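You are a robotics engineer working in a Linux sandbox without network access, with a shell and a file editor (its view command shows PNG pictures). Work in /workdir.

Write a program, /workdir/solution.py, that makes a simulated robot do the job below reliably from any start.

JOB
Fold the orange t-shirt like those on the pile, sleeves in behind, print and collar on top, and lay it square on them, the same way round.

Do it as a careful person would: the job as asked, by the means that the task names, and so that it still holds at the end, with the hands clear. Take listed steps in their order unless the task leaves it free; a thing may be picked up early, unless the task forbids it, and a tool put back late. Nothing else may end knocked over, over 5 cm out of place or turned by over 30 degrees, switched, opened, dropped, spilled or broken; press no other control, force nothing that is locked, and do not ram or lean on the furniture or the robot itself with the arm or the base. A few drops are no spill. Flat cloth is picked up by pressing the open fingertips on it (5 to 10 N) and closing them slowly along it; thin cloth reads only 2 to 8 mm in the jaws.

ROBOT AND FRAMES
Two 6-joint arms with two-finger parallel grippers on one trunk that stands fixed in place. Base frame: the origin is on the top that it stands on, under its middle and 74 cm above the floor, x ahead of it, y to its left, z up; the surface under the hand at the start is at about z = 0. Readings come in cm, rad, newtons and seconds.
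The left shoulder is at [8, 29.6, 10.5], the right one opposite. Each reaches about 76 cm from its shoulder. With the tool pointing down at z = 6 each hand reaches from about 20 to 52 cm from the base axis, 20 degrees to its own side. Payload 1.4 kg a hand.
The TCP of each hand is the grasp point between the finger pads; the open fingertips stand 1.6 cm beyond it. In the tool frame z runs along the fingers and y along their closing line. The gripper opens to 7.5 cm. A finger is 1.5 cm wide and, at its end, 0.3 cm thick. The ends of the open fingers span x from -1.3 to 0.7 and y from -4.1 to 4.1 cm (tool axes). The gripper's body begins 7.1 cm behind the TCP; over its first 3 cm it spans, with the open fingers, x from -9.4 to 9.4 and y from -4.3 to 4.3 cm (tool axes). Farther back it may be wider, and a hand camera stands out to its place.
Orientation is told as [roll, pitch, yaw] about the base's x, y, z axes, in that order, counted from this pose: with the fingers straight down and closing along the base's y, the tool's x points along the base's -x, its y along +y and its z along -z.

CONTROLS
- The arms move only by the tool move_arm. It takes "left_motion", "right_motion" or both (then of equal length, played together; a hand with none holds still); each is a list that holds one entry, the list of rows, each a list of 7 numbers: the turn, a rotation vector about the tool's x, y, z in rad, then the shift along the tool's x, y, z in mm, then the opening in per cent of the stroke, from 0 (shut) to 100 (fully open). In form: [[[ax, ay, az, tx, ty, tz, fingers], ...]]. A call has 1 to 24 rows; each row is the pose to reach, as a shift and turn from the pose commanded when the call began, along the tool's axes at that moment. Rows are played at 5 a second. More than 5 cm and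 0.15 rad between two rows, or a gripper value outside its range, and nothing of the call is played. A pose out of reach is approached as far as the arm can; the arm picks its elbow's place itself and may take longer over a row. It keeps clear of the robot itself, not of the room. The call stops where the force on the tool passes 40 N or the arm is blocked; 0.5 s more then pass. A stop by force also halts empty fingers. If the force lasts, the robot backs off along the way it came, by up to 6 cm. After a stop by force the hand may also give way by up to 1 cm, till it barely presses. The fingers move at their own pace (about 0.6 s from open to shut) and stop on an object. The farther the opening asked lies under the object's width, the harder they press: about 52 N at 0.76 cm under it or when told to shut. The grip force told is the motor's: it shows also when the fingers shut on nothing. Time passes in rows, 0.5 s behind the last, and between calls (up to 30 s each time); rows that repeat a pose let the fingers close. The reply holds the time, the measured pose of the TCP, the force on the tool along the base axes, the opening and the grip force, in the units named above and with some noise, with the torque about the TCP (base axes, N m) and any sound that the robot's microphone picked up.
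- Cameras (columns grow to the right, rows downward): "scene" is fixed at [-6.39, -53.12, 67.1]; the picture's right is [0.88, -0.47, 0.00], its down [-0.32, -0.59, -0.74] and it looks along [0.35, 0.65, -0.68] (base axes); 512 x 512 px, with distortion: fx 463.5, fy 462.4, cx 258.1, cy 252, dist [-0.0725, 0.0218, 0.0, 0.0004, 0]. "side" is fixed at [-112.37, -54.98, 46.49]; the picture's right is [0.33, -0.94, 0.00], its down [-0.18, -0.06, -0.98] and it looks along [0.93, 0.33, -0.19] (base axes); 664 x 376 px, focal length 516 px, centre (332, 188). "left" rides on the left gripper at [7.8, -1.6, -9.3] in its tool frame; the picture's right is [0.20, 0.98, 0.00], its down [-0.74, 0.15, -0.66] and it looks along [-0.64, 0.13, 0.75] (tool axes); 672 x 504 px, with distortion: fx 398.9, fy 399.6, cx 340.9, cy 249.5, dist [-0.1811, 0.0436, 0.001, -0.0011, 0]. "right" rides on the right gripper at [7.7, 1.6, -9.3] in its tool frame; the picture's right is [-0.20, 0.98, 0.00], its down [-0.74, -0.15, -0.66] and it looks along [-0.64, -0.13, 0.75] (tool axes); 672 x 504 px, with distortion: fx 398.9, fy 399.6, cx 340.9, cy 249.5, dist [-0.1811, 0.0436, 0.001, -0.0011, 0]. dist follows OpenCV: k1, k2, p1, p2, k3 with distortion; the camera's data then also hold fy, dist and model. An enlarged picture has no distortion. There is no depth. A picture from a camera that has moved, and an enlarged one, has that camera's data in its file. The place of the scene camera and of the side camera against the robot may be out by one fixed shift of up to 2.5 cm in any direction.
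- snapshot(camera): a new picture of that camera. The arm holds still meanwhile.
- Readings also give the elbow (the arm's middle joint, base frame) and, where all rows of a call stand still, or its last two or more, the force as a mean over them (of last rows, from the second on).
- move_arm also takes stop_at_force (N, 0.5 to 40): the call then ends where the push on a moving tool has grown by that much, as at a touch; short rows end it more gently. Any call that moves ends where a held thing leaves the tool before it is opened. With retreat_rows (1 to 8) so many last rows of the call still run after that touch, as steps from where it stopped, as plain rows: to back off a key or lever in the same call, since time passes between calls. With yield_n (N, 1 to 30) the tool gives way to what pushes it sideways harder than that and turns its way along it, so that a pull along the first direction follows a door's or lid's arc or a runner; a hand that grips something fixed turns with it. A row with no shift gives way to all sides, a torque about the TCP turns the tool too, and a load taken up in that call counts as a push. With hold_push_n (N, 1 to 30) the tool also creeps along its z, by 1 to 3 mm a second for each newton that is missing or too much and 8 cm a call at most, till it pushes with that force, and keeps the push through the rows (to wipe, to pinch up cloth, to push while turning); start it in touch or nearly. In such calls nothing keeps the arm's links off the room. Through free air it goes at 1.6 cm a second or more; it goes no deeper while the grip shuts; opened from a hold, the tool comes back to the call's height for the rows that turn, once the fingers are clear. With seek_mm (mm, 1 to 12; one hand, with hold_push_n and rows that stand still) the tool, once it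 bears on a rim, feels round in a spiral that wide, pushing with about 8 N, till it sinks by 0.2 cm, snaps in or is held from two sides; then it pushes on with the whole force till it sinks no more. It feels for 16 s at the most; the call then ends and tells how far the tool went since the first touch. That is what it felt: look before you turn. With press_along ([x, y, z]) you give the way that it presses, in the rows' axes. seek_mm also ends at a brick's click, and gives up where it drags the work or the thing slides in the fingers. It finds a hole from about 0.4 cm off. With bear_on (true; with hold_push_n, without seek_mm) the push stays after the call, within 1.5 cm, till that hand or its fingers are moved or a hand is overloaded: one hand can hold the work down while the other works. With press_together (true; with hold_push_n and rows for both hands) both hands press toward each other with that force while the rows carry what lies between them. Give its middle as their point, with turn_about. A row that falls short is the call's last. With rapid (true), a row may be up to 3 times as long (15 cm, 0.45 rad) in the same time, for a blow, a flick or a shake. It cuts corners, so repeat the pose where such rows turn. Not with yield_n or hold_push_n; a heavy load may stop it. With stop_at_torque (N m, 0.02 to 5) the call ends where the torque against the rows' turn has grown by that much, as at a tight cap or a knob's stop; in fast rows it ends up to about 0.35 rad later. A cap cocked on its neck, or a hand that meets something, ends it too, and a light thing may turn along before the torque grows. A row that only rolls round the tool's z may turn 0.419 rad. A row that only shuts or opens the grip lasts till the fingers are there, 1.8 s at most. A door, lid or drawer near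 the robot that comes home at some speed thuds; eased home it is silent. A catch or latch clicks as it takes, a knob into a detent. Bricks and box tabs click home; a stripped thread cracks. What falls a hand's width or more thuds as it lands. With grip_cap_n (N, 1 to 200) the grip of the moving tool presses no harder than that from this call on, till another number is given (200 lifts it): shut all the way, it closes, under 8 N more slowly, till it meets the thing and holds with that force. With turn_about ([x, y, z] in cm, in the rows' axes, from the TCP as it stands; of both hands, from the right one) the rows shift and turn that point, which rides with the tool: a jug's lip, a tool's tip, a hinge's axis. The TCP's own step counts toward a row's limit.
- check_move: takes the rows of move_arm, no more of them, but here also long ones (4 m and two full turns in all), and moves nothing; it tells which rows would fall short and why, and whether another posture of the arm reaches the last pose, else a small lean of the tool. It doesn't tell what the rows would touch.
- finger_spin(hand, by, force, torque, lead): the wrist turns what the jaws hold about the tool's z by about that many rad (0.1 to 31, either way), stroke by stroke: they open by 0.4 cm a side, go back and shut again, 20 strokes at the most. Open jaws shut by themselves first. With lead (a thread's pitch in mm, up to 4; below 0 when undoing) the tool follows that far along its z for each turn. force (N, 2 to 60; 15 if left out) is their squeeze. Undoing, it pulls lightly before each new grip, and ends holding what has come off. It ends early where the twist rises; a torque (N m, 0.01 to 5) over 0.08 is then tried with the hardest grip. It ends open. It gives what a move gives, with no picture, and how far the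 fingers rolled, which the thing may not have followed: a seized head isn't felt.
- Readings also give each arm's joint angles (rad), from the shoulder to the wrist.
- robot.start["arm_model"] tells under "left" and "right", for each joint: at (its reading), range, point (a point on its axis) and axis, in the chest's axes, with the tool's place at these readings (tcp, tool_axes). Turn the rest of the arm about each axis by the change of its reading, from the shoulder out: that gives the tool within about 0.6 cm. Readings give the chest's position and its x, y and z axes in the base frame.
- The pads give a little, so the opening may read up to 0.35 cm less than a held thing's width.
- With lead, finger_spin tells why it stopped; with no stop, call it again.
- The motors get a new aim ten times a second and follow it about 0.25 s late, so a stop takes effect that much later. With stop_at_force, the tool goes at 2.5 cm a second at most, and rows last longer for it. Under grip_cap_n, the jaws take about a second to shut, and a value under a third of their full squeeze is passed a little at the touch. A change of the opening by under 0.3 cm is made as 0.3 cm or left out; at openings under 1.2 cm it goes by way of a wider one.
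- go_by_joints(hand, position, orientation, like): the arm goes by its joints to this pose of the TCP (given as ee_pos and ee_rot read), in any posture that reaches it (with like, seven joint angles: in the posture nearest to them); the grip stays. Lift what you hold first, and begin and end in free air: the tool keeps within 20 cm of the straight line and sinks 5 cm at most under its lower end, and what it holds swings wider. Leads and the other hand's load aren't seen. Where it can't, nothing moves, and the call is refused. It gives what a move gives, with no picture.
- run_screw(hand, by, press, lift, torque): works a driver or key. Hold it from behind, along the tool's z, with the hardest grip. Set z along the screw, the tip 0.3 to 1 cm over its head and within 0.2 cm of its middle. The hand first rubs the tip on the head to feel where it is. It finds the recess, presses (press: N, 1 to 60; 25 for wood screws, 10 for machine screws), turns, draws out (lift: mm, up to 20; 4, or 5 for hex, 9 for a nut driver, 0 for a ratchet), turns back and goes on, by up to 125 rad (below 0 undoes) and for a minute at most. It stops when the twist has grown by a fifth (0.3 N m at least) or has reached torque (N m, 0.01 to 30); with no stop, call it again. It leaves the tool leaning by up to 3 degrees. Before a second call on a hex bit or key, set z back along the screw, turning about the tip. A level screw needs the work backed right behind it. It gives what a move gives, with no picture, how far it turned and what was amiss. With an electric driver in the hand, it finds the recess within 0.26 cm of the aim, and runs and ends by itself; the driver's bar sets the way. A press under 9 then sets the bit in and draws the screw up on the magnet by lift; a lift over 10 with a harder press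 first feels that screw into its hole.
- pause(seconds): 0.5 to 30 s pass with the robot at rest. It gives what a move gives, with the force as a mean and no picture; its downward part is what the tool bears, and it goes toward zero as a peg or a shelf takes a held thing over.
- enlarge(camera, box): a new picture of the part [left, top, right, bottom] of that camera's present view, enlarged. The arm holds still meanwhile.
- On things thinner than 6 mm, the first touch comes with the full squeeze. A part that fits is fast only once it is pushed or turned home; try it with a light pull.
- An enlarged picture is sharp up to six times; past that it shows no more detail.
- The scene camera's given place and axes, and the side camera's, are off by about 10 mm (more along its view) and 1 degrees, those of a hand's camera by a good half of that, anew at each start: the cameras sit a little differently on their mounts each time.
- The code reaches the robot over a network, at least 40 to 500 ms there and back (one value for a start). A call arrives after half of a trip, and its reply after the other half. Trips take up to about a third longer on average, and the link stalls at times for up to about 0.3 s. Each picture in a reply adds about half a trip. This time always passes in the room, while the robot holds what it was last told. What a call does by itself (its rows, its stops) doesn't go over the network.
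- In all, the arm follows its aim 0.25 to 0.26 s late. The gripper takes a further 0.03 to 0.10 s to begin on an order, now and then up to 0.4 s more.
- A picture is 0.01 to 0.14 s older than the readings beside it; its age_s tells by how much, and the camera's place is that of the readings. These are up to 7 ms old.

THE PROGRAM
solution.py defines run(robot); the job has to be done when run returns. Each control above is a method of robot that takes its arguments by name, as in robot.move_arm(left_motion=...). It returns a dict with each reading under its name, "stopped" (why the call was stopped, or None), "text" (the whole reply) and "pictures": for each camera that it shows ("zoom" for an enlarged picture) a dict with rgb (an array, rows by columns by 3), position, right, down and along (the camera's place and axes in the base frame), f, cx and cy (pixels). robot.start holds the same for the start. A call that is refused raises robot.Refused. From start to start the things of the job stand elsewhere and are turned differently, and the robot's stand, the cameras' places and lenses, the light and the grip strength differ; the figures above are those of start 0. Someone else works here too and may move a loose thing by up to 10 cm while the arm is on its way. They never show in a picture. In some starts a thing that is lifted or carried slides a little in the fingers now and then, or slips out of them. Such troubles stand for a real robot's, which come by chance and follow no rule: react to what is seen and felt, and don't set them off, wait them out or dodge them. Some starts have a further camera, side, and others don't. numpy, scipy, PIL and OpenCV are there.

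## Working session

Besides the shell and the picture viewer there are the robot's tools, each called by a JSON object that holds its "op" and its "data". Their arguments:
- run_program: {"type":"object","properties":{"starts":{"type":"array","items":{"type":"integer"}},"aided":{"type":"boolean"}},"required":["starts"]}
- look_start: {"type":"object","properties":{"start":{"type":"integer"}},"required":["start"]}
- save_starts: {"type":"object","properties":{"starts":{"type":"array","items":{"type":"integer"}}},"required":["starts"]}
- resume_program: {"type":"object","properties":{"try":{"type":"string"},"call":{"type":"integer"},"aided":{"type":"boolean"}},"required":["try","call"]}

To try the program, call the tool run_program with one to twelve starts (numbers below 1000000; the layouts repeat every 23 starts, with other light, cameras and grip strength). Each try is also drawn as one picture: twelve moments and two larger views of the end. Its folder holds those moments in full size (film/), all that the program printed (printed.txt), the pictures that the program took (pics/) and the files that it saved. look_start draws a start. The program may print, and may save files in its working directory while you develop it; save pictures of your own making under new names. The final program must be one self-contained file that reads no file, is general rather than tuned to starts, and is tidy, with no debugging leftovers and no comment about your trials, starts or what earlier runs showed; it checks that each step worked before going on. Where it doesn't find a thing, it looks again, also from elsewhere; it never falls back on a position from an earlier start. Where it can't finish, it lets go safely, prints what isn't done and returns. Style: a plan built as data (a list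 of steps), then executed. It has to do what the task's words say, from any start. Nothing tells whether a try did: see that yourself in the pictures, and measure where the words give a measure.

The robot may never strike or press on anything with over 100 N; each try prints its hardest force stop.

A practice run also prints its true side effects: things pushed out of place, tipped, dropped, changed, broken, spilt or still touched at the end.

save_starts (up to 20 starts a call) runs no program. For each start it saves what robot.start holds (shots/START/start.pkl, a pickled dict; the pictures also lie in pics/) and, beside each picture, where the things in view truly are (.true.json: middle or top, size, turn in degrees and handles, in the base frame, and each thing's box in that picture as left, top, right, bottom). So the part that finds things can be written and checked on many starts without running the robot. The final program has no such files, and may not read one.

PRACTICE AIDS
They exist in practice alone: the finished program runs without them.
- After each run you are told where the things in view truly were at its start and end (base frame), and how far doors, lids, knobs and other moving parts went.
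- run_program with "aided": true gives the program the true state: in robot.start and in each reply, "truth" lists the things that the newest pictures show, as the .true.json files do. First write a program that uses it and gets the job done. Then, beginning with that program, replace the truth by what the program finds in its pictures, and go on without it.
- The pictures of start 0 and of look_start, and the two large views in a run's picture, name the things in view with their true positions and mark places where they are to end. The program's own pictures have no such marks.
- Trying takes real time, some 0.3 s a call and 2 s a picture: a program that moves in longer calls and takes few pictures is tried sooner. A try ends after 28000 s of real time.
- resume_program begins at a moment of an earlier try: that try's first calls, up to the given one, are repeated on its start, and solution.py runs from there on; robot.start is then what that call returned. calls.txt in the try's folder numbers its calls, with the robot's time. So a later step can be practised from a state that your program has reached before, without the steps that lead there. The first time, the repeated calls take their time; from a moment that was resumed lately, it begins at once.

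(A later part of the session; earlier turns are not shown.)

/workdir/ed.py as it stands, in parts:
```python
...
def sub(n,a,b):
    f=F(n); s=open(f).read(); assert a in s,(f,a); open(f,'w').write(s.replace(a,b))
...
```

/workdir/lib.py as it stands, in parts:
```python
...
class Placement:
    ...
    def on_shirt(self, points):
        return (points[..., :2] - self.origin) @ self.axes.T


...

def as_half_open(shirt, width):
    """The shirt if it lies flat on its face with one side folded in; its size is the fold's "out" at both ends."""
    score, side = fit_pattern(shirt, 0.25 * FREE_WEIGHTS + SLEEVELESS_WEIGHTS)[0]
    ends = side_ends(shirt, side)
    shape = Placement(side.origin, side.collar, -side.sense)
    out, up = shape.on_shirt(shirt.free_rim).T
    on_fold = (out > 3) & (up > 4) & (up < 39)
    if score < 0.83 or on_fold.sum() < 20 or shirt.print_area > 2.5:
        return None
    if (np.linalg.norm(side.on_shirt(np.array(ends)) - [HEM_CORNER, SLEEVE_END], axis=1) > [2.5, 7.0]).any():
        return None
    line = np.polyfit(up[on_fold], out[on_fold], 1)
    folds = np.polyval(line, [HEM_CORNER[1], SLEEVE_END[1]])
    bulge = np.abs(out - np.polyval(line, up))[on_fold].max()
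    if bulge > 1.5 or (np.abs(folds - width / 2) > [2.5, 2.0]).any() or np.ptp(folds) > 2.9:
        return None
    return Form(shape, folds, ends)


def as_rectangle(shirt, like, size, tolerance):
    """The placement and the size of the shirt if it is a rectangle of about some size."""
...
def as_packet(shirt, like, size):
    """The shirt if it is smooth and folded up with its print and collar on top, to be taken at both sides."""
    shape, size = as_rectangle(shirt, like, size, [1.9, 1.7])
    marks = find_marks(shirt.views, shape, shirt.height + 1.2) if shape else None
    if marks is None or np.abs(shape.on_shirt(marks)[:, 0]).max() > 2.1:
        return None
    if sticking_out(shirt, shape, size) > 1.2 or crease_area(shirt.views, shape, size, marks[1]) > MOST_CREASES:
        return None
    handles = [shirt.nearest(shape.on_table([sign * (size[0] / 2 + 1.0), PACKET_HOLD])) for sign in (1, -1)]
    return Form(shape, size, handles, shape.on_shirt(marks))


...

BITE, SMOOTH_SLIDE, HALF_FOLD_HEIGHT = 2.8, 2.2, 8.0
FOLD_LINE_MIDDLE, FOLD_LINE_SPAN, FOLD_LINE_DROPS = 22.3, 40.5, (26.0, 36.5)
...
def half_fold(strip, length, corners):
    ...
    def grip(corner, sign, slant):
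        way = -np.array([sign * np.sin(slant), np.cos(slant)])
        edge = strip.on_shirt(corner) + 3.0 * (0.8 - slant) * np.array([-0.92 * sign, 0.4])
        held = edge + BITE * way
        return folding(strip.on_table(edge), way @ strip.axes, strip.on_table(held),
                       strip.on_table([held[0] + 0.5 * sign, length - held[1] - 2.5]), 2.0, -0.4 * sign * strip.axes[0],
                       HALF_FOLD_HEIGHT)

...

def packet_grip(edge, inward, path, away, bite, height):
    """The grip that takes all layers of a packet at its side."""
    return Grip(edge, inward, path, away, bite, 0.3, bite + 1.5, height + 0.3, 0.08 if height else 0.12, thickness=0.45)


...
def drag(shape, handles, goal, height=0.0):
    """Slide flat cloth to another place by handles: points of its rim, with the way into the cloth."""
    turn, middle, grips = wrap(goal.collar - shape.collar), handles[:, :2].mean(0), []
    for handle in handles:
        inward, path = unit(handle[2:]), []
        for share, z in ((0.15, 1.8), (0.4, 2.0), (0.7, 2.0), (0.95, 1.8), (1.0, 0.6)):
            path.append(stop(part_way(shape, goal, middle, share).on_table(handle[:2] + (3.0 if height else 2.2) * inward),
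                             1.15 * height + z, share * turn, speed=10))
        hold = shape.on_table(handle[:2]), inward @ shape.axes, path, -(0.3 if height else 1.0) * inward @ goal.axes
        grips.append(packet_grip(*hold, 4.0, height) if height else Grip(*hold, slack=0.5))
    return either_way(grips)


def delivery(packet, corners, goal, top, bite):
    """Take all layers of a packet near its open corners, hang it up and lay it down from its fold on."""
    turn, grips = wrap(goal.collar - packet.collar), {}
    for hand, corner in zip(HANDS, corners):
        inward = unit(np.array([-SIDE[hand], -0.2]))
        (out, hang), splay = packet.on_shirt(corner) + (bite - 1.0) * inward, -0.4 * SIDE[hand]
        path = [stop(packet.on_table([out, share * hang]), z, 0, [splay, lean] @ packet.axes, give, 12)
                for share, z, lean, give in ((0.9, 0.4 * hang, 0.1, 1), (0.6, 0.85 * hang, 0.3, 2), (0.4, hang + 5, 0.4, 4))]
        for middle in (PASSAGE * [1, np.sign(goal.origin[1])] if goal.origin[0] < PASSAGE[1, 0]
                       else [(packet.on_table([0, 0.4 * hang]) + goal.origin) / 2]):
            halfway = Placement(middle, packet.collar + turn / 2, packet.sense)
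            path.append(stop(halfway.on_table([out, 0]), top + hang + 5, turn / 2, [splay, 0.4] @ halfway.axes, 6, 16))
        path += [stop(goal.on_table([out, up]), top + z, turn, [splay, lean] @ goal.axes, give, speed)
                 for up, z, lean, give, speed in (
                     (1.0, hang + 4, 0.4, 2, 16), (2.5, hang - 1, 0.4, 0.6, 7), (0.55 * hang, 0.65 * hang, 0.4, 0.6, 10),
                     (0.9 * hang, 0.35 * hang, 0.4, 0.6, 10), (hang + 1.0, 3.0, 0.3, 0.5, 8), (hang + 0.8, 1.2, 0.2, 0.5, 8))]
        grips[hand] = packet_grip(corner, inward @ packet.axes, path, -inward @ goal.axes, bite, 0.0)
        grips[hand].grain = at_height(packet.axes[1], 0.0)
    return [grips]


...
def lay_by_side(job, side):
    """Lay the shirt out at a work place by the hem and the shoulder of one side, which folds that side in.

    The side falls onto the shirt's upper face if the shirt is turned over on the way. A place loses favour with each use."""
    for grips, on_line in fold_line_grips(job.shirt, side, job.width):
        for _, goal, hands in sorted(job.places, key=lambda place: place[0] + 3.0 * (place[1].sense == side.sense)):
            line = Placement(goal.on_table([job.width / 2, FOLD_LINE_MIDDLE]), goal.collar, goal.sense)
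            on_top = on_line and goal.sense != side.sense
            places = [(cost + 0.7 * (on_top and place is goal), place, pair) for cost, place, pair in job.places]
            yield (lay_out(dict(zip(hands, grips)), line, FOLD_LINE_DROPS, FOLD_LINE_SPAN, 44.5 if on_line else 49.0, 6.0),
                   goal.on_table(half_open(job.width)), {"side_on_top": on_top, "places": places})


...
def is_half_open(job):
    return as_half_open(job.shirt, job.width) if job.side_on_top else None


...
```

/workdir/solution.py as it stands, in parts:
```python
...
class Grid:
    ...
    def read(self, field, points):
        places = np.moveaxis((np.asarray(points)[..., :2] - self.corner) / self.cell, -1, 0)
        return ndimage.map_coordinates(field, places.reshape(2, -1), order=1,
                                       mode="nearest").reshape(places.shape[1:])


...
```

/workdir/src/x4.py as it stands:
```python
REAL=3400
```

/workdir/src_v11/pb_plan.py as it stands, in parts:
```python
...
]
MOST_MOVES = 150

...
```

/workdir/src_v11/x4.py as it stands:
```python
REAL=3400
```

```bash
cd /workdir && export OMP_NUM_THREADS=1 && cat > e_tmp.py <<'EOF'
from ed import *
sub('pa',"place[0] + 3.0 * (place[1].sense == side.sense)","place[0] + 8.0 * (place[1].sense == side.sense)")
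sub('pa',"cost + 0.7 * (on_top and place is goal)","cost + 0.7 * (place is goal)")
sub('pa',"return as_half_open(job.shirt, job.width) if job.side_on_top else None",
 "return as_half_open(job.shirt, job.width, np.interp(job.laid, [3, 5], [0.83, 0.77])) if job.side_on_top else None")
sub('p6',"def as_half_open(shirt, width):","def as_half_open(shirt, width, least_score):")
sub('p6',"if score < 0.83 or","if score < least_score or")
sub('p8',"2.8, 2.2, 8.0","2.8, 2.2, 11.0")
sub('p8',"held[0] + 0.5 * sign","held[0] + 0.9 * sign")
sub('p6',"as_rectangle(shirt, like, size, [1.9, 1.7])","as_rectangle(shirt, like, size - [0.0, 0.15], [1.9, 1.85])")
sub('p6',"np.abs(shape.on_shirt(marks)[:, 0]).max() > 2.1","(np.abs(shape.on_shirt(marks)[:, 0]) > [2.7, 2.1]).any()")
sub('p8',"def packet_grip(edge, inward, path, away, bite, height):","def packet_grip(edge, inward, path, away, bite, height, thickness):")
sub('p8',"thickness=0.45)","thickness=thickness)")
sub('p8',"packet_grip(*hold, 4.0, height)","packet_grip(*hold, 4.0, height, 0.27 + 0.01 * handle[1])")
sub('p8',"bite, 0.0)\n","bite, 0.0, 0.45)\n")
EOF
python e_tmp.py; grep -n "as_half_open" *.py | grep -v "lib.py\|solution.py" | head; cat src/p5_eyes.py
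```

```text
dry4.py:16:        job.form=[lambda:as_half_open(s,W),lambda:as_strip(s,P,W),lambda:as_packet(s,P,np.array([W+1.5,22.8]))][n]()
e47.py:34:between('p6','class Form:','def as_half_open','''class Form:
e50.py:71:sub('p6','def as_half_open(','''def as_pile(shape, size, top):
e50.py:75:def as_half_open(''')
e_tmp.py:4:sub('pa',"return as_half_open(job.shirt, job.width) if job.side_on_top else None",
e_tmp.py:5: "return as_half_open(job.shirt, job.width, np.interp(job.laid, [3, 5], [0.83, 0.77])) if job.side_on_top else None")
e_tmp.py:6:sub('p6',"def as_half_open(shirt, width):","def as_half_open(shirt, width, least_score):")


def cloth_map(views, grid, height, pile=None):
    """How surely each cell is cloth (0 to 1), leaving out a pile, and which cells any of the views shows."""
    cloth, seen = np.zeros((2,) + grid.points.shape[:2])
    for view in views:
        weight = view.steepness(grid) * (view.from_above(shrunk(view.clear, 2), grid, height) > 0.99)
        share = view.from_above(view.cloth, grid, height)
        if pile:
            passing = grid.points + (view.place[:2] - grid.points) * (pile.top - height) / (view.place[2] - height)
            beside = pile.distance(grid.points) > 1.2
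            weight, share = weight * ~(beside & (share > 0.5) & (pile.distance(passing) < 1.2)), share * beside
        cloth += weight * share
        seen += weight
    return cloth / np.maximum(seen, 1e-9), seen > 0.03


def fit_rectangle(points, about):
    """The middle, the bearing (near a given one), and the width and length of a rectangle full of points."""
    angles = about + np.radians(np.arange(-45, 45, 0.5))
    axes = heading(np.stack([angles - np.pi / 2, angles], 1))
    low, high = np.percentile(axes @ points[::1 + len(points) // 4000].T, [2, 98], axis=-1)
    best = (high - low).prod(1).argmin()
    return (low + high)[best] / 2 @ axes[best], angles[best], (high - low)[best] / 0.96


FOLDED_THICKNESS = 2.0


class Pile:
    """The folded shirts: their middle, the bearing of their collars, their size and height."""

    def __init__(self, centre, collar, size, top):
        self.centre, self.collar, self.size, self.top = centre, collar, size, top
        self.axes = heading(np.array([collar - np.pi / 2, collar]))

    def distance(self, points):
        beyond = np.abs((points - self.centre) @ self.axes.T) - self.size / 2
        return np.linalg.norm(np.maximum(beyond, 0), axis=-1) + np.minimum(beyond.max(-1), 0)


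def find_pile(views, grid, top=4.0, other=None):
    """The rectangle of cloth that bears the round print, which lies toward its folded end."""
    cloth, seen = cloth_map(views, grid, top - 1.0, other)
    solid = ndimage.binary_fill_holes(shrunk(grown(cloth > 0.5, 1.5 / grid.cell), 1.5 / grid.cell))
    for core in blobs(shrunk(solid, 6 / grid.cell), 20 / grid.cell ** 2):
        mask = solid & grown(core, 8 / grid.cell)
        centre, angle, size = fit_rectangle(grid.points[mask], 0.0)
        if mask.sum() * grid.cell ** 2 < 0.88 * size.prod() or seen[grown(mask, 1 / grid.cell) & ~mask].mean() < 0.85:
            continue
        emblem = find_emblem(views, centre, 7.0, top)
        if emblem is not None:
            turns = angle + np.arange(4) * np.pi / 2
            quarter = (heading(turns) @ (emblem[:2] - centre)).argmin()
            return Pile(centre, wrap(turns[quarter]), size[::-1] if quarter % 2 else size,
                        FOLDED_THICKNESS * max(round(emblem[2] / FOLDED_THICKNESS), 2))
    return None


def has_moved(pile, views):
    """Whether the views show bare table where the pile's border was."""
    grid = Grid(pile.centre, 17, 0.5)
    cloth, seen = cloth_map(views, grid, pile.top - 1.0)
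    return (seen & (cloth < 0.5) & (np.abs(pile.distance(grid.points) + 2.0) < 0.5)).sum() * grid.cell ** 2 > 9.0


def locate(views, scores, least, grid, height):
    """The point in space, near some height, where the views score best; None if they all score too little."""
    def peak(score):
        return grid.points[blobs(score > 0.95 * score.max(), 1)[0]].mean(0)

    if np.max(scores) <= least:
        return None
    near = np.linalg.norm(grid.points - peak(max(scores, key=np.max)), axis=-1) < 3.0
    rows, sides = [0.45 * UP], [0.45 * height]
    for view, score in zip(views, near * scores):
        if score.max() > least:
            spot = peak(score)
            slope = (view.place[:2] - spot) / (view.place[2] - height)
            weight = min(2 * score.max() / least - 1.9, 1) / (1 + 2 * slope @ slope)
            rows += list(weight * np.c_[np.eye(2), -slope])
            sides += list(weight * (spot - slope * height))
    return np.linalg.lstsq(rows, sides, rcond=None)[0]


def offsets(radius, cell):
    return Grid((0, 0), (int(radius / cell) + 0.5) * cell, cell).points + cell / 2


def mean_under(kernel, values, seen):
    """The mean of the values that are seen under a kernel around each cell; it fades where little is seen."""
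    kernel = kernel / kernel.sum()
    return cv2.filter2D(values * seen, -1, kernel) / np.maximum(cv2.filter2D(seen, -1, kernel), 0.65)


def find_emblem(views, near, radius, height):
    """The middle of the round white print."""
    grid, scores = Grid(near, radius + 6, 0.25), []
    distance = np.linalg.norm(offsets(5.5, grid.cell), axis=-1)
    for view in views:
        cloth = [view.from_above(mask, grid, height) for mask in (view.cloth, view.clear)]
        scores.append(mean_under(np.abs(distance - 4.9) < 0.6, *cloth) + mean_under(distance < 3.6, 1 - cloth[0], cloth[1]) - 1)
    return locate(views, (np.linalg.norm(grid.points - near, axis=-1) < radius) * scores, 0.55, grid, height)


def find_collar(views, emblem, way):
    """The middle of the arc that the collar's seam forms, in about some direction from the emblem."""
    grid, height, scores = Grid(emblem[:2] + 12 * way, 12, 0.125), emblem[2] - 1.0, []
    around, out = offsets(8.0, grid.cell), grid.points - emblem[:2]
    distance = np.linalg.norm(around, axis=-1)
    seam, chest = ((np.abs(distance - radius) < width) & (around @ way < -0.3 * distance)
                   for radius, width in ((5.7, 0.15), (7.1, 0.4)))
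    for view in views:
        lines = cv2.dilate(np.clip(view.shading(grid, height, 0.7) / 0.1 - 0.3, 0, 1), disc(3))
        seen = view.from_above(view.clear, grid, height)
        scores.append(mean_under(seam, lines, seen) - 0.7 * mean_under(chest, lines, seen))
    allowed = (np.abs(np.linalg.norm(out, axis=-1) - 13.6) < 1.8) & (np.abs(cross(out, way)) < 6)
    return locate(views, allowed * scores, 0.4, grid, height)


def find_marks(views, shape, height):
    """The emblem and the collar of a packet that lies about on some axes, if both show."""
    emblem = find_emblem(views, shape.on_table([0, 7.0]), 7.0, height)
    collar = None if emblem is None else find_collar(views, emblem, shape.axes[1])
    return None if collar is None else np.array([emblem, collar])


def crease_area(views, shape, size, collar):
    """How many square cm of deep creases there are on a packet, away from its rim and its collar."""
    grid = Grid(shape.on_table([0, size[1] / 2]), 16, 0.125)
    inner = ((np.abs(shape.on_shirt(grid.points) - [0, size[1] / 2 + 0.5]) < size / 2 - [2.0, 3.0]).all(-1)
             & (np.linalg.norm(grid.points - collar[:2], axis=-1) > 6.5))
    return max((inner & (view.shading(grid, collar[2], 1.25) > 0.3)).sum() for view in views) * grid.cell ** 2


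class Outline:
    """The loose shirt as seen from above."""

    def __init__(self, views, grid, pile, height=0.4):
        self.views, self.grid, self.height = views, grid, height
        cloth, seen = cloth_map(views, grid, height, pile)
        nearest = ndimage.distance_transform_edt(~seen, return_indices=True)
        cloth = (cloth[tuple(nearest[1])] > 0.5) & (nearest[0] * grid.cell < 6)
        parts = blobs(ndimage.binary_fill_holes(grown(shrunk(cloth, 1), 1)), 150 / grid.cell ** 2)
        if not parts:
            raise Failure("the shirt is not to be seen")
        self.mask = parts[0]
        self.print = self.mask & seen & ~cloth
        self.print_area = self.print.sum() * grid.cell ** 2
        self.area, self.centre = self.mask.sum() * grid.cell ** 2, grid.points[self.mask].mean(0)
        self.depth = grid.cell * (ndimage.distance_transform_edt(self.mask)
                                  - ndimage.distance_transform_edt(~self.mask))
        self.outward = -unit(np.stack(np.gradient(ndimage.gaussian_filter(self.depth, 0.6 / grid.cell)), -1) + 1e-9)
        rim = max(cv2.findContours(self.mask.astype(np.uint8), cv2.RETR_EXTERNAL, cv2.CHAIN_APPROX_NONE)[0], key=len)
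        self.rim = grid.points[rim[:, 0, 1], rim[:, 0, 0]]
        shown = shrunk(seen, 2)[rim[:, 0, 1], rim[:, 0, 0]]
        self.unseen, self.free_rim = self.rim[~shown], self.rim[shown & (not pile or pile.distance(self.rim) > 2.5)]

    def nearest(self, point):
        return self.rim[np.linalg.norm(self.rim - point, axis=1).argmin()]

    def tip(self, near, way):
        """The point of the rim near a place that stands out farthest in a direction."""
        return self.rim[((self.rim - near) @ unit(way) - 0.06 * ((self.rim - near) ** 2).sum(1)).argmax()]

    def inward(self, point, radius=5.0):
        """The way from a point of the rim into the cloth."""
        points = self.grid.points[self.mask]
        distance = np.linalg.norm(points - point, axis=1)
        return unit(points[distance < distance.min() + radius].mean(0) - point)

    def rim_at(self, heights):
        """The rim as it would be if it lay at other heights."""
        place = np.mean([view.place for view in self.views], 0)
        return self.rim + np.multiply.outer((np.array(heights) - self.height) / (place[2] - self.height), place[:2] - self.rim)

    def corners(self):
        """The places where the rim stands out, as (angle by which it turns there, point), the sharpest first."""
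        tips, corners = self.rim[(self.rim @ heading(np.radians(np.arange(0, 360, 3))).T).argmax(0)], []
        while len(tips):
            near = np.linalg.norm(tips[:, None] - tips, axis=-1) < 4.0
            group = near[near.sum(1).argmax()]
            corners.append((np.radians(3) * group.sum(), self.nearest(tips[group].mean(0))))
            tips = tips[~group]
        return corners

    def rectangle(self, like):
        """The placement and the size of the rectangle that the cloth fills, turned about like another."""
        centre, angle, size = fit_rectangle(self.grid.points[self.mask], like.collar)
        return Placement(centre - size[1] / 2 * heading(angle), angle, like.sense), size


def ring(centre, radius):
    around = heading(np.arange(12) * np.pi / 6)
    return centre + radius * np.concatenate([around, 0.5 * around[::2]])


STATION_LIMITS = np.array([[-2.45, -0.7, 0.6, 0.0, -1.2, -1.95], [2.45, 1.0, 2.4, 1.44, 1.2, 1.95]])


class Eyes:
    """Points the hands' cameras and takes pictures."""

    def __init__(self, robot, arms):
        self.robot, self.arms = robot, arms
        self.mount, self.stations = {}, {}
        self.mount_error = dict.fromkeys(HANDS, np.zeros(6))
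        for hand in HANDS:
            view = View(robot.start["pictures"][hand], hand, None)
            position, axes = arms.read_pose(hand)
            self.mount[hand] = axes.T @ (view.place - position), axes.T @ view.frame
            joints = arms.random.uniform(*STATION_LIMITS, (90000, 6))
            place, frame = self.camera_at(hand, joints)
            good = (SIDE[hand] * joints[:, 0] > -1.45) & (frame[:, 2, 2] < -0.6) & (pose_of(hand, joints)[0][:, 2] > 15)
            self.stations[hand] = joints[good], place[good], frame[good]

    def camera_at(self, hand, joints):
        position, axes = pose_of(hand, joints)
        error = self.mount_error[hand]
        return (position + axes @ (self.mount[hand][0] + error[:3]),
                axes @ Rotation.from_rotvec(error[3:]).as_matrix() @ self.mount[hand][1])

    def take(self, cameras):
        """Views from cameras, once the arms have come to rest."""
        self.arms.reading = self.robot.pause(seconds=0.6)
        return [self.view_from(camera) for camera in cameras]

    def view_from(self, camera):
        joints = {hand: self.arms.measured_joints(hand) for hand in HANDS}
        view = View(self.robot.snapshot(camera=camera)["pictures"][camera], camera, joints)
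        if camera in HANDS:
            axes = view.frame @ self.mount[camera][1].T
            joints[camera] = (joints_for(camera, view.place - axes @ self.mount[camera][0], axes)[0]
                              + self.arms.misread[camera])
            view.place, view.frame = self.camera_at(camera, joints[camera])
        own = {hand: len(HAND_BALLS) if hand == camera else 0 for hand in HANDS}
        view.sort_pixels(np.concatenate([balls_of(hand, joints[hand])[own[hand]:] for hand in HANDS] + [TRUNK_BALLS[:, :3]]),
                         np.concatenate([RADII[own[hand]:] + 1.0 for hand in HANDS] + [TRUNK_BALLS[:, 3]]))
        return view

    def correct(self, errors, views):
        """Allow for the errors that were found, from now on and in views taken before."""
        for hand, error in errors.items():
            self.arms.misread[hand] = self.arms.misread[hand] + error[:6]
            self.arms.joints[hand] = self.arms.joints[hand] + error[:6]
            self.mount_error[hand] = self.mount_error[hand] + error[6:]
            for view in views:
                view.joints[hand] = view.joints[hand] + error[:6]
                if view.camera == hand:
                    view.place, view.frame = self.camera_at(hand, view.joints[hand])

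    def viewpoints(self, hand, points, distance, weights=None, other=None, refine=()):
        """Joint angles from which a camera sees points steeply and past the robot, the best first.

        With them come their costs and the points that are hidden from each."""
        points = np.pad(points, ((0, 0), (0, 3 - points.shape[1])))

        def aiming(joints, place, frame):
            toward = np.average(points, 0, weights) - place
            ray = unit(toward)
            return (4.0 * (1 + ray[:, 2]) + 2.0 * (np.linalg.norm(toward, axis=1) / distance - 1) ** 2
                    + 0.05 * np.linalg.norm((joints - self.arms.joints[hand]) * TRAVEL_WEIGHTS, axis=1)
                    + 9.0 * (((ray * frame[:, :, 2]).sum(1) < 0.85) | (SIDE[hand] * joints[:, 0] < -1.45)))

        def rate(joints):
            place, frame = self.camera_at(hand, joints)
            cost, balls = aiming(joints, place, frame), balls_of(hand, joints)
            seen = (points - place[:, None]) @ frame
            seen = seen[..., :2] / np.maximum(seen[..., 2:], 1e-3)
            hidden = (inside(gripper_outline(hand), seen) | (np.abs(seen) > [0.88, 0.62]).any(-1)
                      | shaded(place, points, balls[:, -8:], RADII[-8:])
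                      | shaded(place, points, TRUNK_BALLS[:, :3], TRUNK_BALLS[:, 3] - 1.5))
            if other is not None:
                others = balls_of(OTHER[hand], other)
                hidden |= shaded(place, points, others, RADII)
                cost += (np.maximum(5.0 - gap(balls, RADII, others, RADII), 0)
                         + 3.0 * shaded(self.camera_at(OTHER[hand], other)[0], points, balls, RADII).mean(1))
            return joints, cost + 3.0 * np.average(hidden, 1, weights) + self.arms.room.crowding(balls, 10.0, 2.5), hidden

        rated = rate(self.stations[hand][0][np.argsort(aiming(*self.stations[hand]))[:1200]])
        for spread in refine:
            more = self.arms.random.normal(np.repeat(rated[0][np.argsort(rated[1])[:80]], 12, 0), spread)
            rated = [np.concatenate(pair) for pair in zip(rated, rate(np.clip(more, *STATION_LIMITS)))]
        return [values[np.argsort(rated[1])] for values in rated]

    def visit(self, hand, joints, points):
        """Take a picture from joint angles, with the other arm out of the way."""
        parked = self.arms.parking(OTHER[hand], np.concatenate([balls_of(hand, joints), at_height(points, 15.0)]),
                                   np.concatenate([RADII, np.full(len(points), -4.0)]))
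        self.arms.travel({hand: joints, OTHER[hand]: parked}, dict.fromkeys(HANDS, STROKE))
        return self.take([hand])[0]

    def look_around(self, hand, points, count, distance, variety=2.0, refine=()):
        """Pictures of the same points from postures that differ from each other."""
        joints, cost, hidden = self.viewpoints(hand, points, distance, refine=refine)
        picks = [0]
        while len(picks) < count + 4:
            apart = np.linalg.norm((joints[:, None] - joints[picks]) * [1, 1.5, 1.5, 1, 1.5, 0.8], axis=-1).min(1)
            hidden_again = (hidden * hidden[picks].mean(0)).mean(1)
            picks.append((cost + 8.0 * hidden_again - np.minimum(apart, variety) + 9 * (apart == 0)).argmin())
        views, chosen, spare = [], list(joints[picks[:count]]), list(joints[picks[count:]])
        while chosen:
            chosen.sort(key=lambda posture: -np.linalg.norm(posture - self.arms.joints[hand]))
            try:
                views.append(self.visit(hand, chosen.pop(), points))
            except Failure:
                if not spare:
                    raise
                chosen.append(spare.pop(0))
        return views

    def close_ups(self, folded):
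        """Pictures from right above folded cloth, given as a pile."""
        spots = offsets(0.62, 0.15).reshape(-1, 2)
        points = at_height(folded.centre + spots * folded.size @ folded.axes, folded.top)
        return self.look_around(nearest_hand(folded.centre), points, 3, 46.0, 0.7, (0.25, 0.15, 0.1))

    def overlook(self, points):
        """Pictures from both hands that show points between them."""
        def plan(hand, chance):
            joints, cost, hidden = self.viewpoints(hand, points, 50.0)
            apart = np.linalg.norm(balls_of(hand, joints)[..., :2] - ARM_BASE[OTHER[hand]], axis=-1).min(1)
            first = (cost - 0.03 * apart + chance * self.arms.random.random(len(cost))).argmin()
            second, more, _ = self.viewpoints(OTHER[hand], points, 50.0, 0.15 + hidden[first], joints[first])
            return cost[first] + more[0], {hand: joints[first], OTHER[hand]: second[0]}

        for chance in (0.0, 3.0, 10.0):
            with contextlib.suppress(Failure):
                self.arms.travel(min((plan(hand, chance) for hand in HANDS), key=lambda plan: plan[0])[1],
                                 dict.fromkeys(HANDS, STROKE))
                return self.take(HANDS)
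        raise Failure("the cameras cannot be brought over the table")

    def outline(self, expected, height=0.4):
        """Look at the shirt, expected around some points, till all its rim has been seen."""
        views = []
        for _ in range(3):
            views += self.overlook(expected[::1 + len(expected) // 40])
            shirt = Outline(views, Grid((28, 0), 58, 0.25), self.arms.room.pile, height)
            if len(shirt.unseen) < 12:
                break
            expected = shirt.unseen[::len(shirt.unseen) // 10]
            expected = np.concatenate([expected + step for step in 3.0 * heading(np.arange(3) * 2.1)])
        return shirt


def shaded(place, points, balls, radii):
    """Which points lie behind balls, seen from a place; either may come as many at once."""
    rays, toward = unit(points - place[..., None, :]), balls - place[..., None, :]
    reach = np.sqrt(np.maximum((toward ** 2).sum(-1) - (radii + 1.5) ** 2, 1.0))
    return (rays @ np.swapaxes(toward, -1, -2) > reach[..., None, :]).any(-1)


def nearest_hand(point):
    return min(HANDS, key=lambda hand: np.linalg.norm(point - ARM_BASE[hand]))


def survey(arms, eyes):
    """Find the wall, the table's edges, the errors of the readings, the pile and the shirt."""
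    room, grid = arms.room, Grid((15, -5), 75, 0.5)

    def measure_room(margin):
        walls, room.edges = find_table(views)
        room.walls = [(normal, offset - margin) for normal, offset in walls]

    def cloth_patches():
        cloth = cloth_map(views, grid, 3.0)[0] > 0.5
        return [grid.points[part] for part in blobs(cloth & (room.clearance(grid.points) > 0), 40 / grid.cell ** 2)]

    views = eyes.take(("scene",) + HANDS)
    for roll in (-0.6, 0.6):
        arms.play({hand: [np.array([arms.joints[hand][0], -0.35, 1.6, 1.4, 0.0, roll])] for hand in HANDS})
        views += eyes.take(HANDS)
    measure_room(4.0)
    views += eyes.overlook(ring(np.array([20.0, 0.0]), 26.0))
    measure_room(4.0)
    patches = cloth_patches()
    if not patches:
        raise Failure("there is no shirt on the table")
    middle = min((patch.mean(0) for patch in patches), key=lambda point: np.linalg.norm(point - [15, 0]))
    for distance in (38.0, 44.0, 33.0):
        sample = [view for hand in HANDS for view in eyes.look_around(hand, ring(middle, 12.0), 7, distance)]
        errors, misfit = find_errors(sample)
        if misfit < 4.0:
            break
    else:
        raise Failure("the cameras' pictures do not agree")
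    views = views[1:] + sample
    eyes.correct(errors, views)
    spots = [middle + [20, 0]] + [base + 30 * way for base in ARM_BASE.values() for way in heading(np.arange(8) * np.pi / 4)]
    while not room.pile:
        measure_room(0.0)
        cloth, seen = cloth_map(views, grid, 3.0)
        wanted = (room.clearance(grid.points) > 3) * (~seen + 3.0 * (cloth > 0.5) * (np.linalg.norm(grid.points - middle, axis=-1) > 18))
        spots.sort(key=lambda spot: wanted[np.linalg.norm(grid.points - spot, axis=-1) < 18].sum())
        if not spots:
            raise Failure("there is no pile of folded shirts")
        spot = spots.pop()
        near = np.linalg.norm(grid.points - spot, axis=-1) < 25
        spot = np.average(grid.points[near], 0, wanted[near] + 1e-6)
        views += eyes.look_around(nearest_hand(spot), ring(spot, 18.0), 2, 46.0)
        room.pile = find_pile(views, grid)
    measure_room(0.0)
    return middle
```

```bash
cd /workdir && export OMP_NUM_THREADS=1 && sed -i 's/as_half_open(s,W)/as_half_open(s,W,0.8)/' dry4.py && sed -i 's/^MOST_MOVES = 150/MOST_MOVES = 110/' src/pb_plan.py && echo "REAL=7600" > src/x4.py && ./build.sh src/dev2.py src/x4.py && (timeout 200 python dry2.py 11 1 > /tmp/d2.txt 2>&1 & timeout 200 python dry4.py 1 0 3 11 1 2 > /tmp/d4.txt 2>&1; wait); tail -5 /tmp/d2.txt; tail -12 /tmp/dry/11/brief.txt | cut -c1-200; cut -c1-220 /tmp/d4.txt | tail -30
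```

```text
L11 string_out:4 string_out:0 stretch:0 lay_by_side:0 lay_by_side:3 lay_by_side:3 lay_by_side:0 lay_by_side:0 side_fold:1 turn/miss/lean -24/16/8 -9/-2/4 packet [18.9 46.3] fill 1.00 beyond 0.6 drag:26 turn/miss/lean 87/1/8 87/-4/16 packet [19.  46.2] fill 1.00 beyond 0.6 drag:3 turn/miss/lean 47/-4/4 47/20/16 packet [18.8 46.5] fill 1.01 beyond 0.5 half_fold:1 turn/miss/lean -88/27/32 25/-13/24 packet [20.4 22.7] fill 1.01 beyond 0.2 [-0.1  7.4] [ 0.2 21.4] crease 0.0 drag:3 turn/miss/lean 19/-5/8 19/2/12 packet [20.5 22.8] fill 1.00 beyond 0.5 [0.2 7.5] [-0.5 21.5] crease 0.0 delivery:1 turn/miss/lean 9/10/33 9/1/14 stack 0.3 [-0.1  0.2  0.1 -0.2] [20.5 22.7] 0 seen corners [ 11.4 -11.4] [ -9.1 -12.1] [-9.9 10.6] [10.6 11.2] marks [ 0.9 -4.3] [0.8 9.7] !! The shirt is folded and lies square on the pile. 69
   packet [20.5 22.8] fill 1.00 beyond 0.5 [0.2 7.5] [-0.5 21.5] crease 0.0
   ok is_packet [26.2 -2.6] 382 [20.5 22.8]
  > delivery/carry [26.2 -2.6] 381 -1 [ 37.2 -31.9] 31 -1 4.1 4.8 cost 1.7 after 1 L[40.3 11.9] R[46.9 -4.1]
   turn/miss/lean 9/10/33 9/1/14
   widths 0.6 0.6
LOOK 14 @563 t=415 real=69 cpu=68 area 486 print 50 views 3
   TRUE corners [-13.8 -12.9] [-32.9  -5.5] [-43.4 -11.7] [-31.4 -27. ] neck [-41.7 -12.4] top 8.0 piles ([46.7, -26.1], -59.0) ([46.5, -26.1], -62.0)
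   stack 0.3 [-0.1  0.2  0.1 -0.2] [20.5 22.7] 0
   seen corners [ 11.4 -11.4] [ -9.1 -12.1] [-9.9 10.6] [10.6 11.2] marks [ 0.9 -4.3] [0.8 9.7]
   ok is_stacked [ 37.5 -33. ] 33 [20.5 22.7]
   ok is_square [ 37.5 -33. ] 33 [20.5 22.7]
  !! The shirt is folded and lies square on the pile.
L0 F0.2/2 slide0.5(27,-75) H2.2/16 slide1.3(7,-13) D2.6/2 short 0.7 cpu9
L3 F0.7/18 slide1.1(10,60) slide1.9(19,57) H2.9/4 slide1.4(4,20) D4.0/11 short 0.0 cpu18
L11 F0.5/8 slide1.8(13,110) slide1.4(3,67) slide0.8(6,-19) H4.2/32 slide1.3(6,6) D1.9/12 short 0.0 cpu12
L1 F0.2/2 slide1.8(17,-60) H1.9/3 slide1.3(4,-25) slide0.5(0,-10) slide1.0(0,-4) slide0.2(1,5) D8.6/58 short 3.4 cpu28
L2 F0.2/5 slide0.1(9,-18) H1.6/7 D2.6/14 short 1.3 cpu9
```

```bash
cd /workdir && ls runs | tail -3 && tail -2 solution.py && python -c "import ast;ast.parse(open('solution.py').read())" && rm -rf src_v12 && cp -r src src_v12 && df -h /workdir | tail -1 && ps aux | grep -c python
```

```text
044_start501
044_start503
044_start504
    except Exception: SPY.say(traceback.format_exc())
REAL=7600
/dev/vda        252G   23G   59G  28% /
2
```

{"op": "run_program", "data": {"starts": [506,507,508,509,510,511,512,513,514,515,516,517], "aided": false}}

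```text
start 506: the program ran to its end; ended at 602 s after 344 calls; force stops 0; side effects: none; picture: runs/045_start506/film.png
truly, at the start (base frame, cm): orange t-shirt middle [16.4, -9.9, 2.6], its own corners (two of the hem, then the upper outer ends) [[12.0, -12.3, 0.2], [17.9, -10.2, 2.7], [4.0, -11.7, 0.2], [21.2, -17.2, 0.1]], the middle of its top edge [13.4, 2.3, 0.3], 20% lying open; folded orange t-shirt middle [40.2, -42.7, 3.1], turned -52.0 degrees; folded orange t-shirt middle [40.2, -43.0, 1.0], turned -54.0 degrees
truly, at the end (base frame, cm): orange t-shirt middle [40.4, -43.6, 5.2], its own corners (two of the hem, then the upper outer ends) [[45.0, -30.3, 5.1], [52.4, -40.5, 5.6], [39.3, -40.4, 6.0], [40.8, -40.8, 4.6]], the middle of its top edge [48.7, -36.7, 4.8], 30% lying open; folded orange t-shirt middle [40.2, -42.6, 3.1], turned -51.0 degrees; folded orange t-shirt middle [40.1, -42.9, 1.0], turned -54.0 degrees

start 507: the program ran to its end; ended at 2215 s after 1330 calls; force stops 0; side effects: none; picture: runs/045_start507/film.png
truly, at the start (base frame, cm): orange t-shirt middle [23.8, 13.0, 2.6], its own corners (two of the hem, then the upper outer ends) [[23.3, 18.0, 0.2], [23.0, 11.8, 2.7], [27.0, 25.2, 0.2], [15.2, 11.4, 0.1]], the middle of its top edge [36.3, 11.1, 0.3], 20% lying open
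truly, at the end (base frame, cm): orange t-shirt middle [32.1, 9.6, 1.6], its own corners (two of the hem, then the upper outer ends) [[26.7, 35.8, 1.2], [31.9, 17.5, 0.9], [38.2, 1.3, 0.1], [38.4, 1.2, 3.9]], the middle of its top edge [30.4, -5.2, 1.3], 37% lying open

start 508: the program ran to its end; ended at 1205 s after 745 calls; force stops 0; side effects: none; picture: runs/045_start508/film.png
truly, at the start (base frame, cm): orange t-shirt middle [19.9, -1.0, 2.6], its own corners (two of the hem, then the upper outer ends) [[15.3, 0.6, 0.2], [20.7, -2.3, 2.7], [10.2, 7.0, 0.2], [17.8, -9.5, 0.1]], the middle of its top edge [27.0, 9.5, 0.3], 20% lying open; folded orange t-shirt middle [23.3, -51.9, 3.1], turned -107.0 degrees; folded orange t-shirt middle [23.2, -51.6, 1.0], turned -109.0 degrees
truly, at the end (base frame, cm): orange t-shirt middle [22.9, -51.7, 5.3], its own corners (two of the hem, then the upper outer ends) [[34.0, -51.4, 4.5], [32.0, -59.8, 5.6], [21.5, -51.3, 4.7], [26.2, -57.0, 5.3]], the middle of its top edge [34.1, -52.9, 4.6], 27% lying open; folded orange t-shirt middle [23.3, -51.9, 3.1], turned -107.0 degrees; folded orange t-shirt middle [23.2, -51.6, 1.0], turned -109.0 degrees

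start 509: the program ran to its end; ended at 2133 s after 1153 calls; force stops 0; side effects: none; picture: runs/045_start509/film.png
truly, at the start (base frame, cm): orange t-shirt middle [18.9, -8.0, 2.6], its own corners (two of the hem, then the upper outer ends) [[14.0, -9.0, 0.2], [20.3, -8.7, 2.7], [6.4, -6.2, 0.2], [21.5, -16.4, 0.1]], the middle of its top edge [19.4, 4.6, 0.3], 20% lying open; folded orange t-shirt middle [42.2, -31.5, 3.1], turned -37.0 degrees; folded orange t-shirt middle [41.6, -30.8, 1.0], turned -39.0 degrees
truly, at the end (base frame, cm): orange t-shirt middle [37.5, -5.5, 0.8], its own corners (two of the hem, then the upper outer ends) [[21.1, -25.0, 0.7], [14.6, -15.8, 1.1], [47.3, 0.0, 2.3], [40.9, 7.0, 0.8]], the middle of its top edge [53.3, 8.6, 0.2], 50% lying open; folded orange t-shirt middle [42.2, -31.5, 3.1], turned -37.0 degrees; folded orange t-shirt middle [41.6, -30.8, 1.0], turned -39.0 degrees

start 510: the program ran to its end; ended at 504 s after 288 calls; force stops 0; side effects: none; picture: runs/045_start510/film.png
truly, at the start (base frame, cm): orange t-shirt middle [12.8, 2.8, 2.6], its own corners (two of the hem, then the upper outer ends) [[8.1, 4.3, 0.2], [13.6, 1.5, 2.7], [2.9, 10.5, 0.2], [10.9, -5.8, 0.1]], the middle of its top edge [19.5, 13.5, 0.3], 20% lying open; folded orange t-shirt middle [27.2, -49.5, 3.1], turned -86.0 degrees; folded orange t-shirt middle [27.2, -49.0, 1.0], turned -89.0 degrees
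truly, at the end (base frame, cm): orange t-shirt middle [27.1, -49.3, 5.6], its own corners (two of the hem, then the upper outer ends) [[38.7, -45.8, 4.5], [38.3, -54.5, 5.4], [25.7, -51.8, 4.6], [29.6, -51.3, 6.4]], the middle of its top edge [38.7, -48.1, 4.9], 27% lying open; folded orange t-shirt middle [27.5, -48.5, 3.1], turned -82.0 degrees; folded orange t-shirt middle [27.6, -47.7, 1.0], turned -85.0 degrees

start 511: the program ran to its end; ended at 798 s after 512 calls; force stops 0; side effects: none; picture: runs/045_start511/film.png
truly, at the start (base frame, cm): orange t-shirt middle [20.6, -12.6, 2.6], its own corners (two of the hem, then the upper outer ends) [[15.8, -13.8, 0.2], [22.0, -13.3, 2.7], [8.1, -11.1, 0.2], [23.3, -21.0, 0.1]], the middle of its top edge [20.9, -0.1, 0.3], 20% lying open; folded orange t-shirt middle [44.2, -28.5, 3.1], turned -63.0 degrees; folded orange t-shirt middle [43.9, -28.3, 1.0], turned -65.0 degrees
truly, at the end (base frame, cm): orange t-shirt middle [43.6, -29.5, 5.3], its own corners (two of the hem, then the upper outer ends) [[52.9, -20.8, 4.9], [55.2, -26.2, 5.1], [44.5, -23.9, 5.8], [47.1, -29.1, 4.6]], the middle of its top edge [53.8, -25.0, 5.1], 28% lying open; folded orange t-shirt middle [44.2, -28.4, 3.1], turned -63.0 degrees; folded orange t-shirt middle [43.9, -28.3, 1.0], turned -65.0 degrees

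start 512: the program ran to its end; ended at 406 s after 273 calls; force stops 0; side effects: none; picture: runs/045_start512/film.png
truly, at the start (base frame, cm): orange t-shirt middle [17.8, -8.1, 2.6], its own corners (two of the hem, then the upper outer ends) [[13.3, -10.3, 0.2], [19.3, -8.5, 2.7], [5.3, -9.5, 0.2], [22.4, -15.6, 0.1]], the middle of its top edge [15.1, 4.2, 0.3], 20% lying open; folded orange t-shirt middle [51.2, -37.1, 3.1], turned -17.0 degrees; folded orange t-shirt middle [50.8, -37.2, 1.0], turned -19.0 degrees
truly, at the end (base frame, cm): orange t-shirt middle [51.1, -37.5, 5.2], its own corners (two of the hem, then the upper outer ends) [[52.1, -25.5, 4.8], [57.4, -27.4, 5.5], [51.2, -36.8, 5.2], [54.4, -34.6, 5.6]], the middle of its top edge [54.6, -26.8, 5.2], 29% lying open; folded orange t-shirt middle [51.2, -37.1, 3.1], turned -17.0 degrees; folded orange t-shirt middle [50.8, -37.2, 1.0], turned -19.0 degrees

start 513: the program ran to its end; ended at 919 s after 582 calls; force stops 0; side effects: none; picture: runs/045_start513/film.png
truly, at the start (base frame, cm): orange t-shirt middle [15.7, -5.8, 2.6], its own corners (two of the hem, then the upper outer ends) [[11.1, -7.6, 0.2], [17.1, -6.3, 2.7], [3.1, -5.9, 0.2], [19.5, -13.7, 0.1]], the middle of its top edge [14.3, 6.7, 0.3], 20% lying open; folded orange t-shirt middle [48.1, -40.4, 3.1], turned -53.0 degrees; folded orange t-shirt middle [48.1, -40.8, 1.0], turned -56.0 degrees
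truly, at the end (base frame, cm): orange t-shirt middle [48.0, -39.8, 5.3], its own corners (two of the hem, then the upper outer ends) [[57.4, -35.0, 4.9], [59.8, -39.6, 5.0], [48.0, -36.7, 5.0], [52.8, -39.6, 5.4]], the middle of its top edge [57.6, -32.8, 5.1], 28% lying open; folded orange t-shirt middle [48.0, -39.8, 3.1], turned -51.0 degrees; folded orange t-shirt middle [47.9, -40.1, 1.0], turned -53.0 degrees

start 514: the program ran to its end; ended at 2056 s after 1232 calls; force stops 0; side effects: none; picture: runs/045_start514/film.png
truly, at the start (base frame, cm): orange t-shirt middle [17.3, -5.6, 2.6], its own corners (two of the hem, then the upper outer ends) [[12.9, -8.0, 0.2], [18.7, -6.0, 2.7], [4.8, -7.3, 0.2], [22.0, -13.1, 0.1]], the middle of its top edge [14.4, 6.6, 0.3], 20% lying open; folded orange t-shirt middle [40.8, -43.7, 3.1], turned -51.0 degrees; folded orange t-shirt middle [40.8, -43.9, 1.0], turned -53.0 degrees
truly, at the end (base frame, cm): orange t-shirt middle [39.8, -43.3, 5.5], its own corners (two of the hem, then the upper outer ends) [[45.2, -35.4, 5.1], [49.7, -40.0, 4.8], [39.3, -37.7, 6.7], [36.6, -42.0, 5.6]], the middle of its top edge [49.4, -35.5, 4.4], 27% lying open; folded orange t-shirt middle [40.8, -43.2, 3.1], turned -49.0 degrees; folded orange t-shirt middle [40.6, -43.5, 1.0], turned -52.0 degrees

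start 515: the program ran to its end; ended at 1391 s after 820 calls; force stops 0; side effects: none; picture: runs/045_start515/film.png
truly, at the start (base frame, cm): orange t-shirt middle [16.2, -4.9, 2.6], its own corners (two of the hem, then the upper outer ends) [[11.4, -6.4, 0.2], [17.6, -5.5, 2.7], [3.6, -4.3, 0.2], [19.5, -13.0, 0.1]], the middle of its top edge [15.5, 7.7, 0.3], 20% lying open; folded orange t-shirt middle [50.5, -45.1, 3.1], turned -28.0 degrees; folded orange t-shirt middle [49.7, -44.6, 1.0], turned -31.0 degrees
truly, at the end (base frame, cm): orange t-shirt middle [50.1, -45.6, 5.5], its own corners (two of the hem, then the upper outer ends) [[50.7, -30.3, 4.6], [58.0, -35.8, 4.9], [47.2, -42.2, 6.8], [47.0, -46.5, 6.2]], the middle of its top edge [55.2, -36.9, 4.8], 27% lying open; folded orange t-shirt middle [50.5, -45.1, 3.1], turned -28.0 degrees; folded orange t-shirt middle [49.7, -44.6, 1.0], turned -31.0 degrees

start 516: the program ran to its end; ended at 910 s after 564 calls; force stops 0; side effects: none; picture: runs/045_start516/film.png
truly, at the start (base frame, cm): orange t-shirt middle [21.9, 6.8, 2.6], its own corners (two of the hem, then the upper outer ends) [[17.9, 9.8, 0.2], [22.2, 5.3, 2.7], [15.2, 17.4, 0.2], [17.2, -0.6, 0.1]], the middle of its top edge [31.8, 14.5, 0.3], 20% lying open; folded orange t-shirt middle [29.3, -27.9, 3.1], turned -109.0 degrees; folded orange t-shirt middle [29.1, -27.5, 1.0], turned -111.0 degrees
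truly, at the end (base frame, cm): orange t-shirt middle [28.9, -28.0, 5.4], its own corners (two of the hem, then the upper outer ends) [[41.3, -29.3, 4.7], [37.2, -35.5, 5.7], [29.9, -27.3, 4.6], [29.7, -32.5, 6.0]], the middle of its top edge [39.7, -33.2, 4.9], 27% lying open; folded orange t-shirt middle [29.4, -27.8, 3.1], turned -108.0 degrees; folded orange t-shirt middle [29.2, -27.4, 1.0], turned -111.0 degrees

start 517: the program ran to its end; ended at 2595 s after 1772 calls; force stops 0; side effects: camp pile was pushed out of place; picture: runs/045_start517/film.png
truly, at the start (base frame, cm): orange t-shirt middle [19.4, -8.3, 2.6], its own corners (two of the hem, then the upper outer ends) [[15.5, -11.3, 0.2], [21.0, -8.4, 2.7], [7.4, -12.0, 0.2], [25.4, -14.8, 0.1]], the middle of its top edge [14.6, 3.3, 0.3], 20% lying open; folded orange t-shirt middle [46.7, -26.1, 3.1], turned -59.0 degrees; folded orange t-shirt middle [46.5, -26.1, 1.0], turned -62.0 degrees
truly, at the end (base frame, cm): orange t-shirt middle [23.8, -29.2, 0.7], its own corners (two of the hem, then the upper outer ends) [[25.5, -6.2, 0.8], [36.0, -6.6, 1.4], [43.3, -40.9, 0.1], [21.6, -37.2, 0.5]], the middle of its top edge [18.5, -48.6, 0.2], 64% lying open
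```

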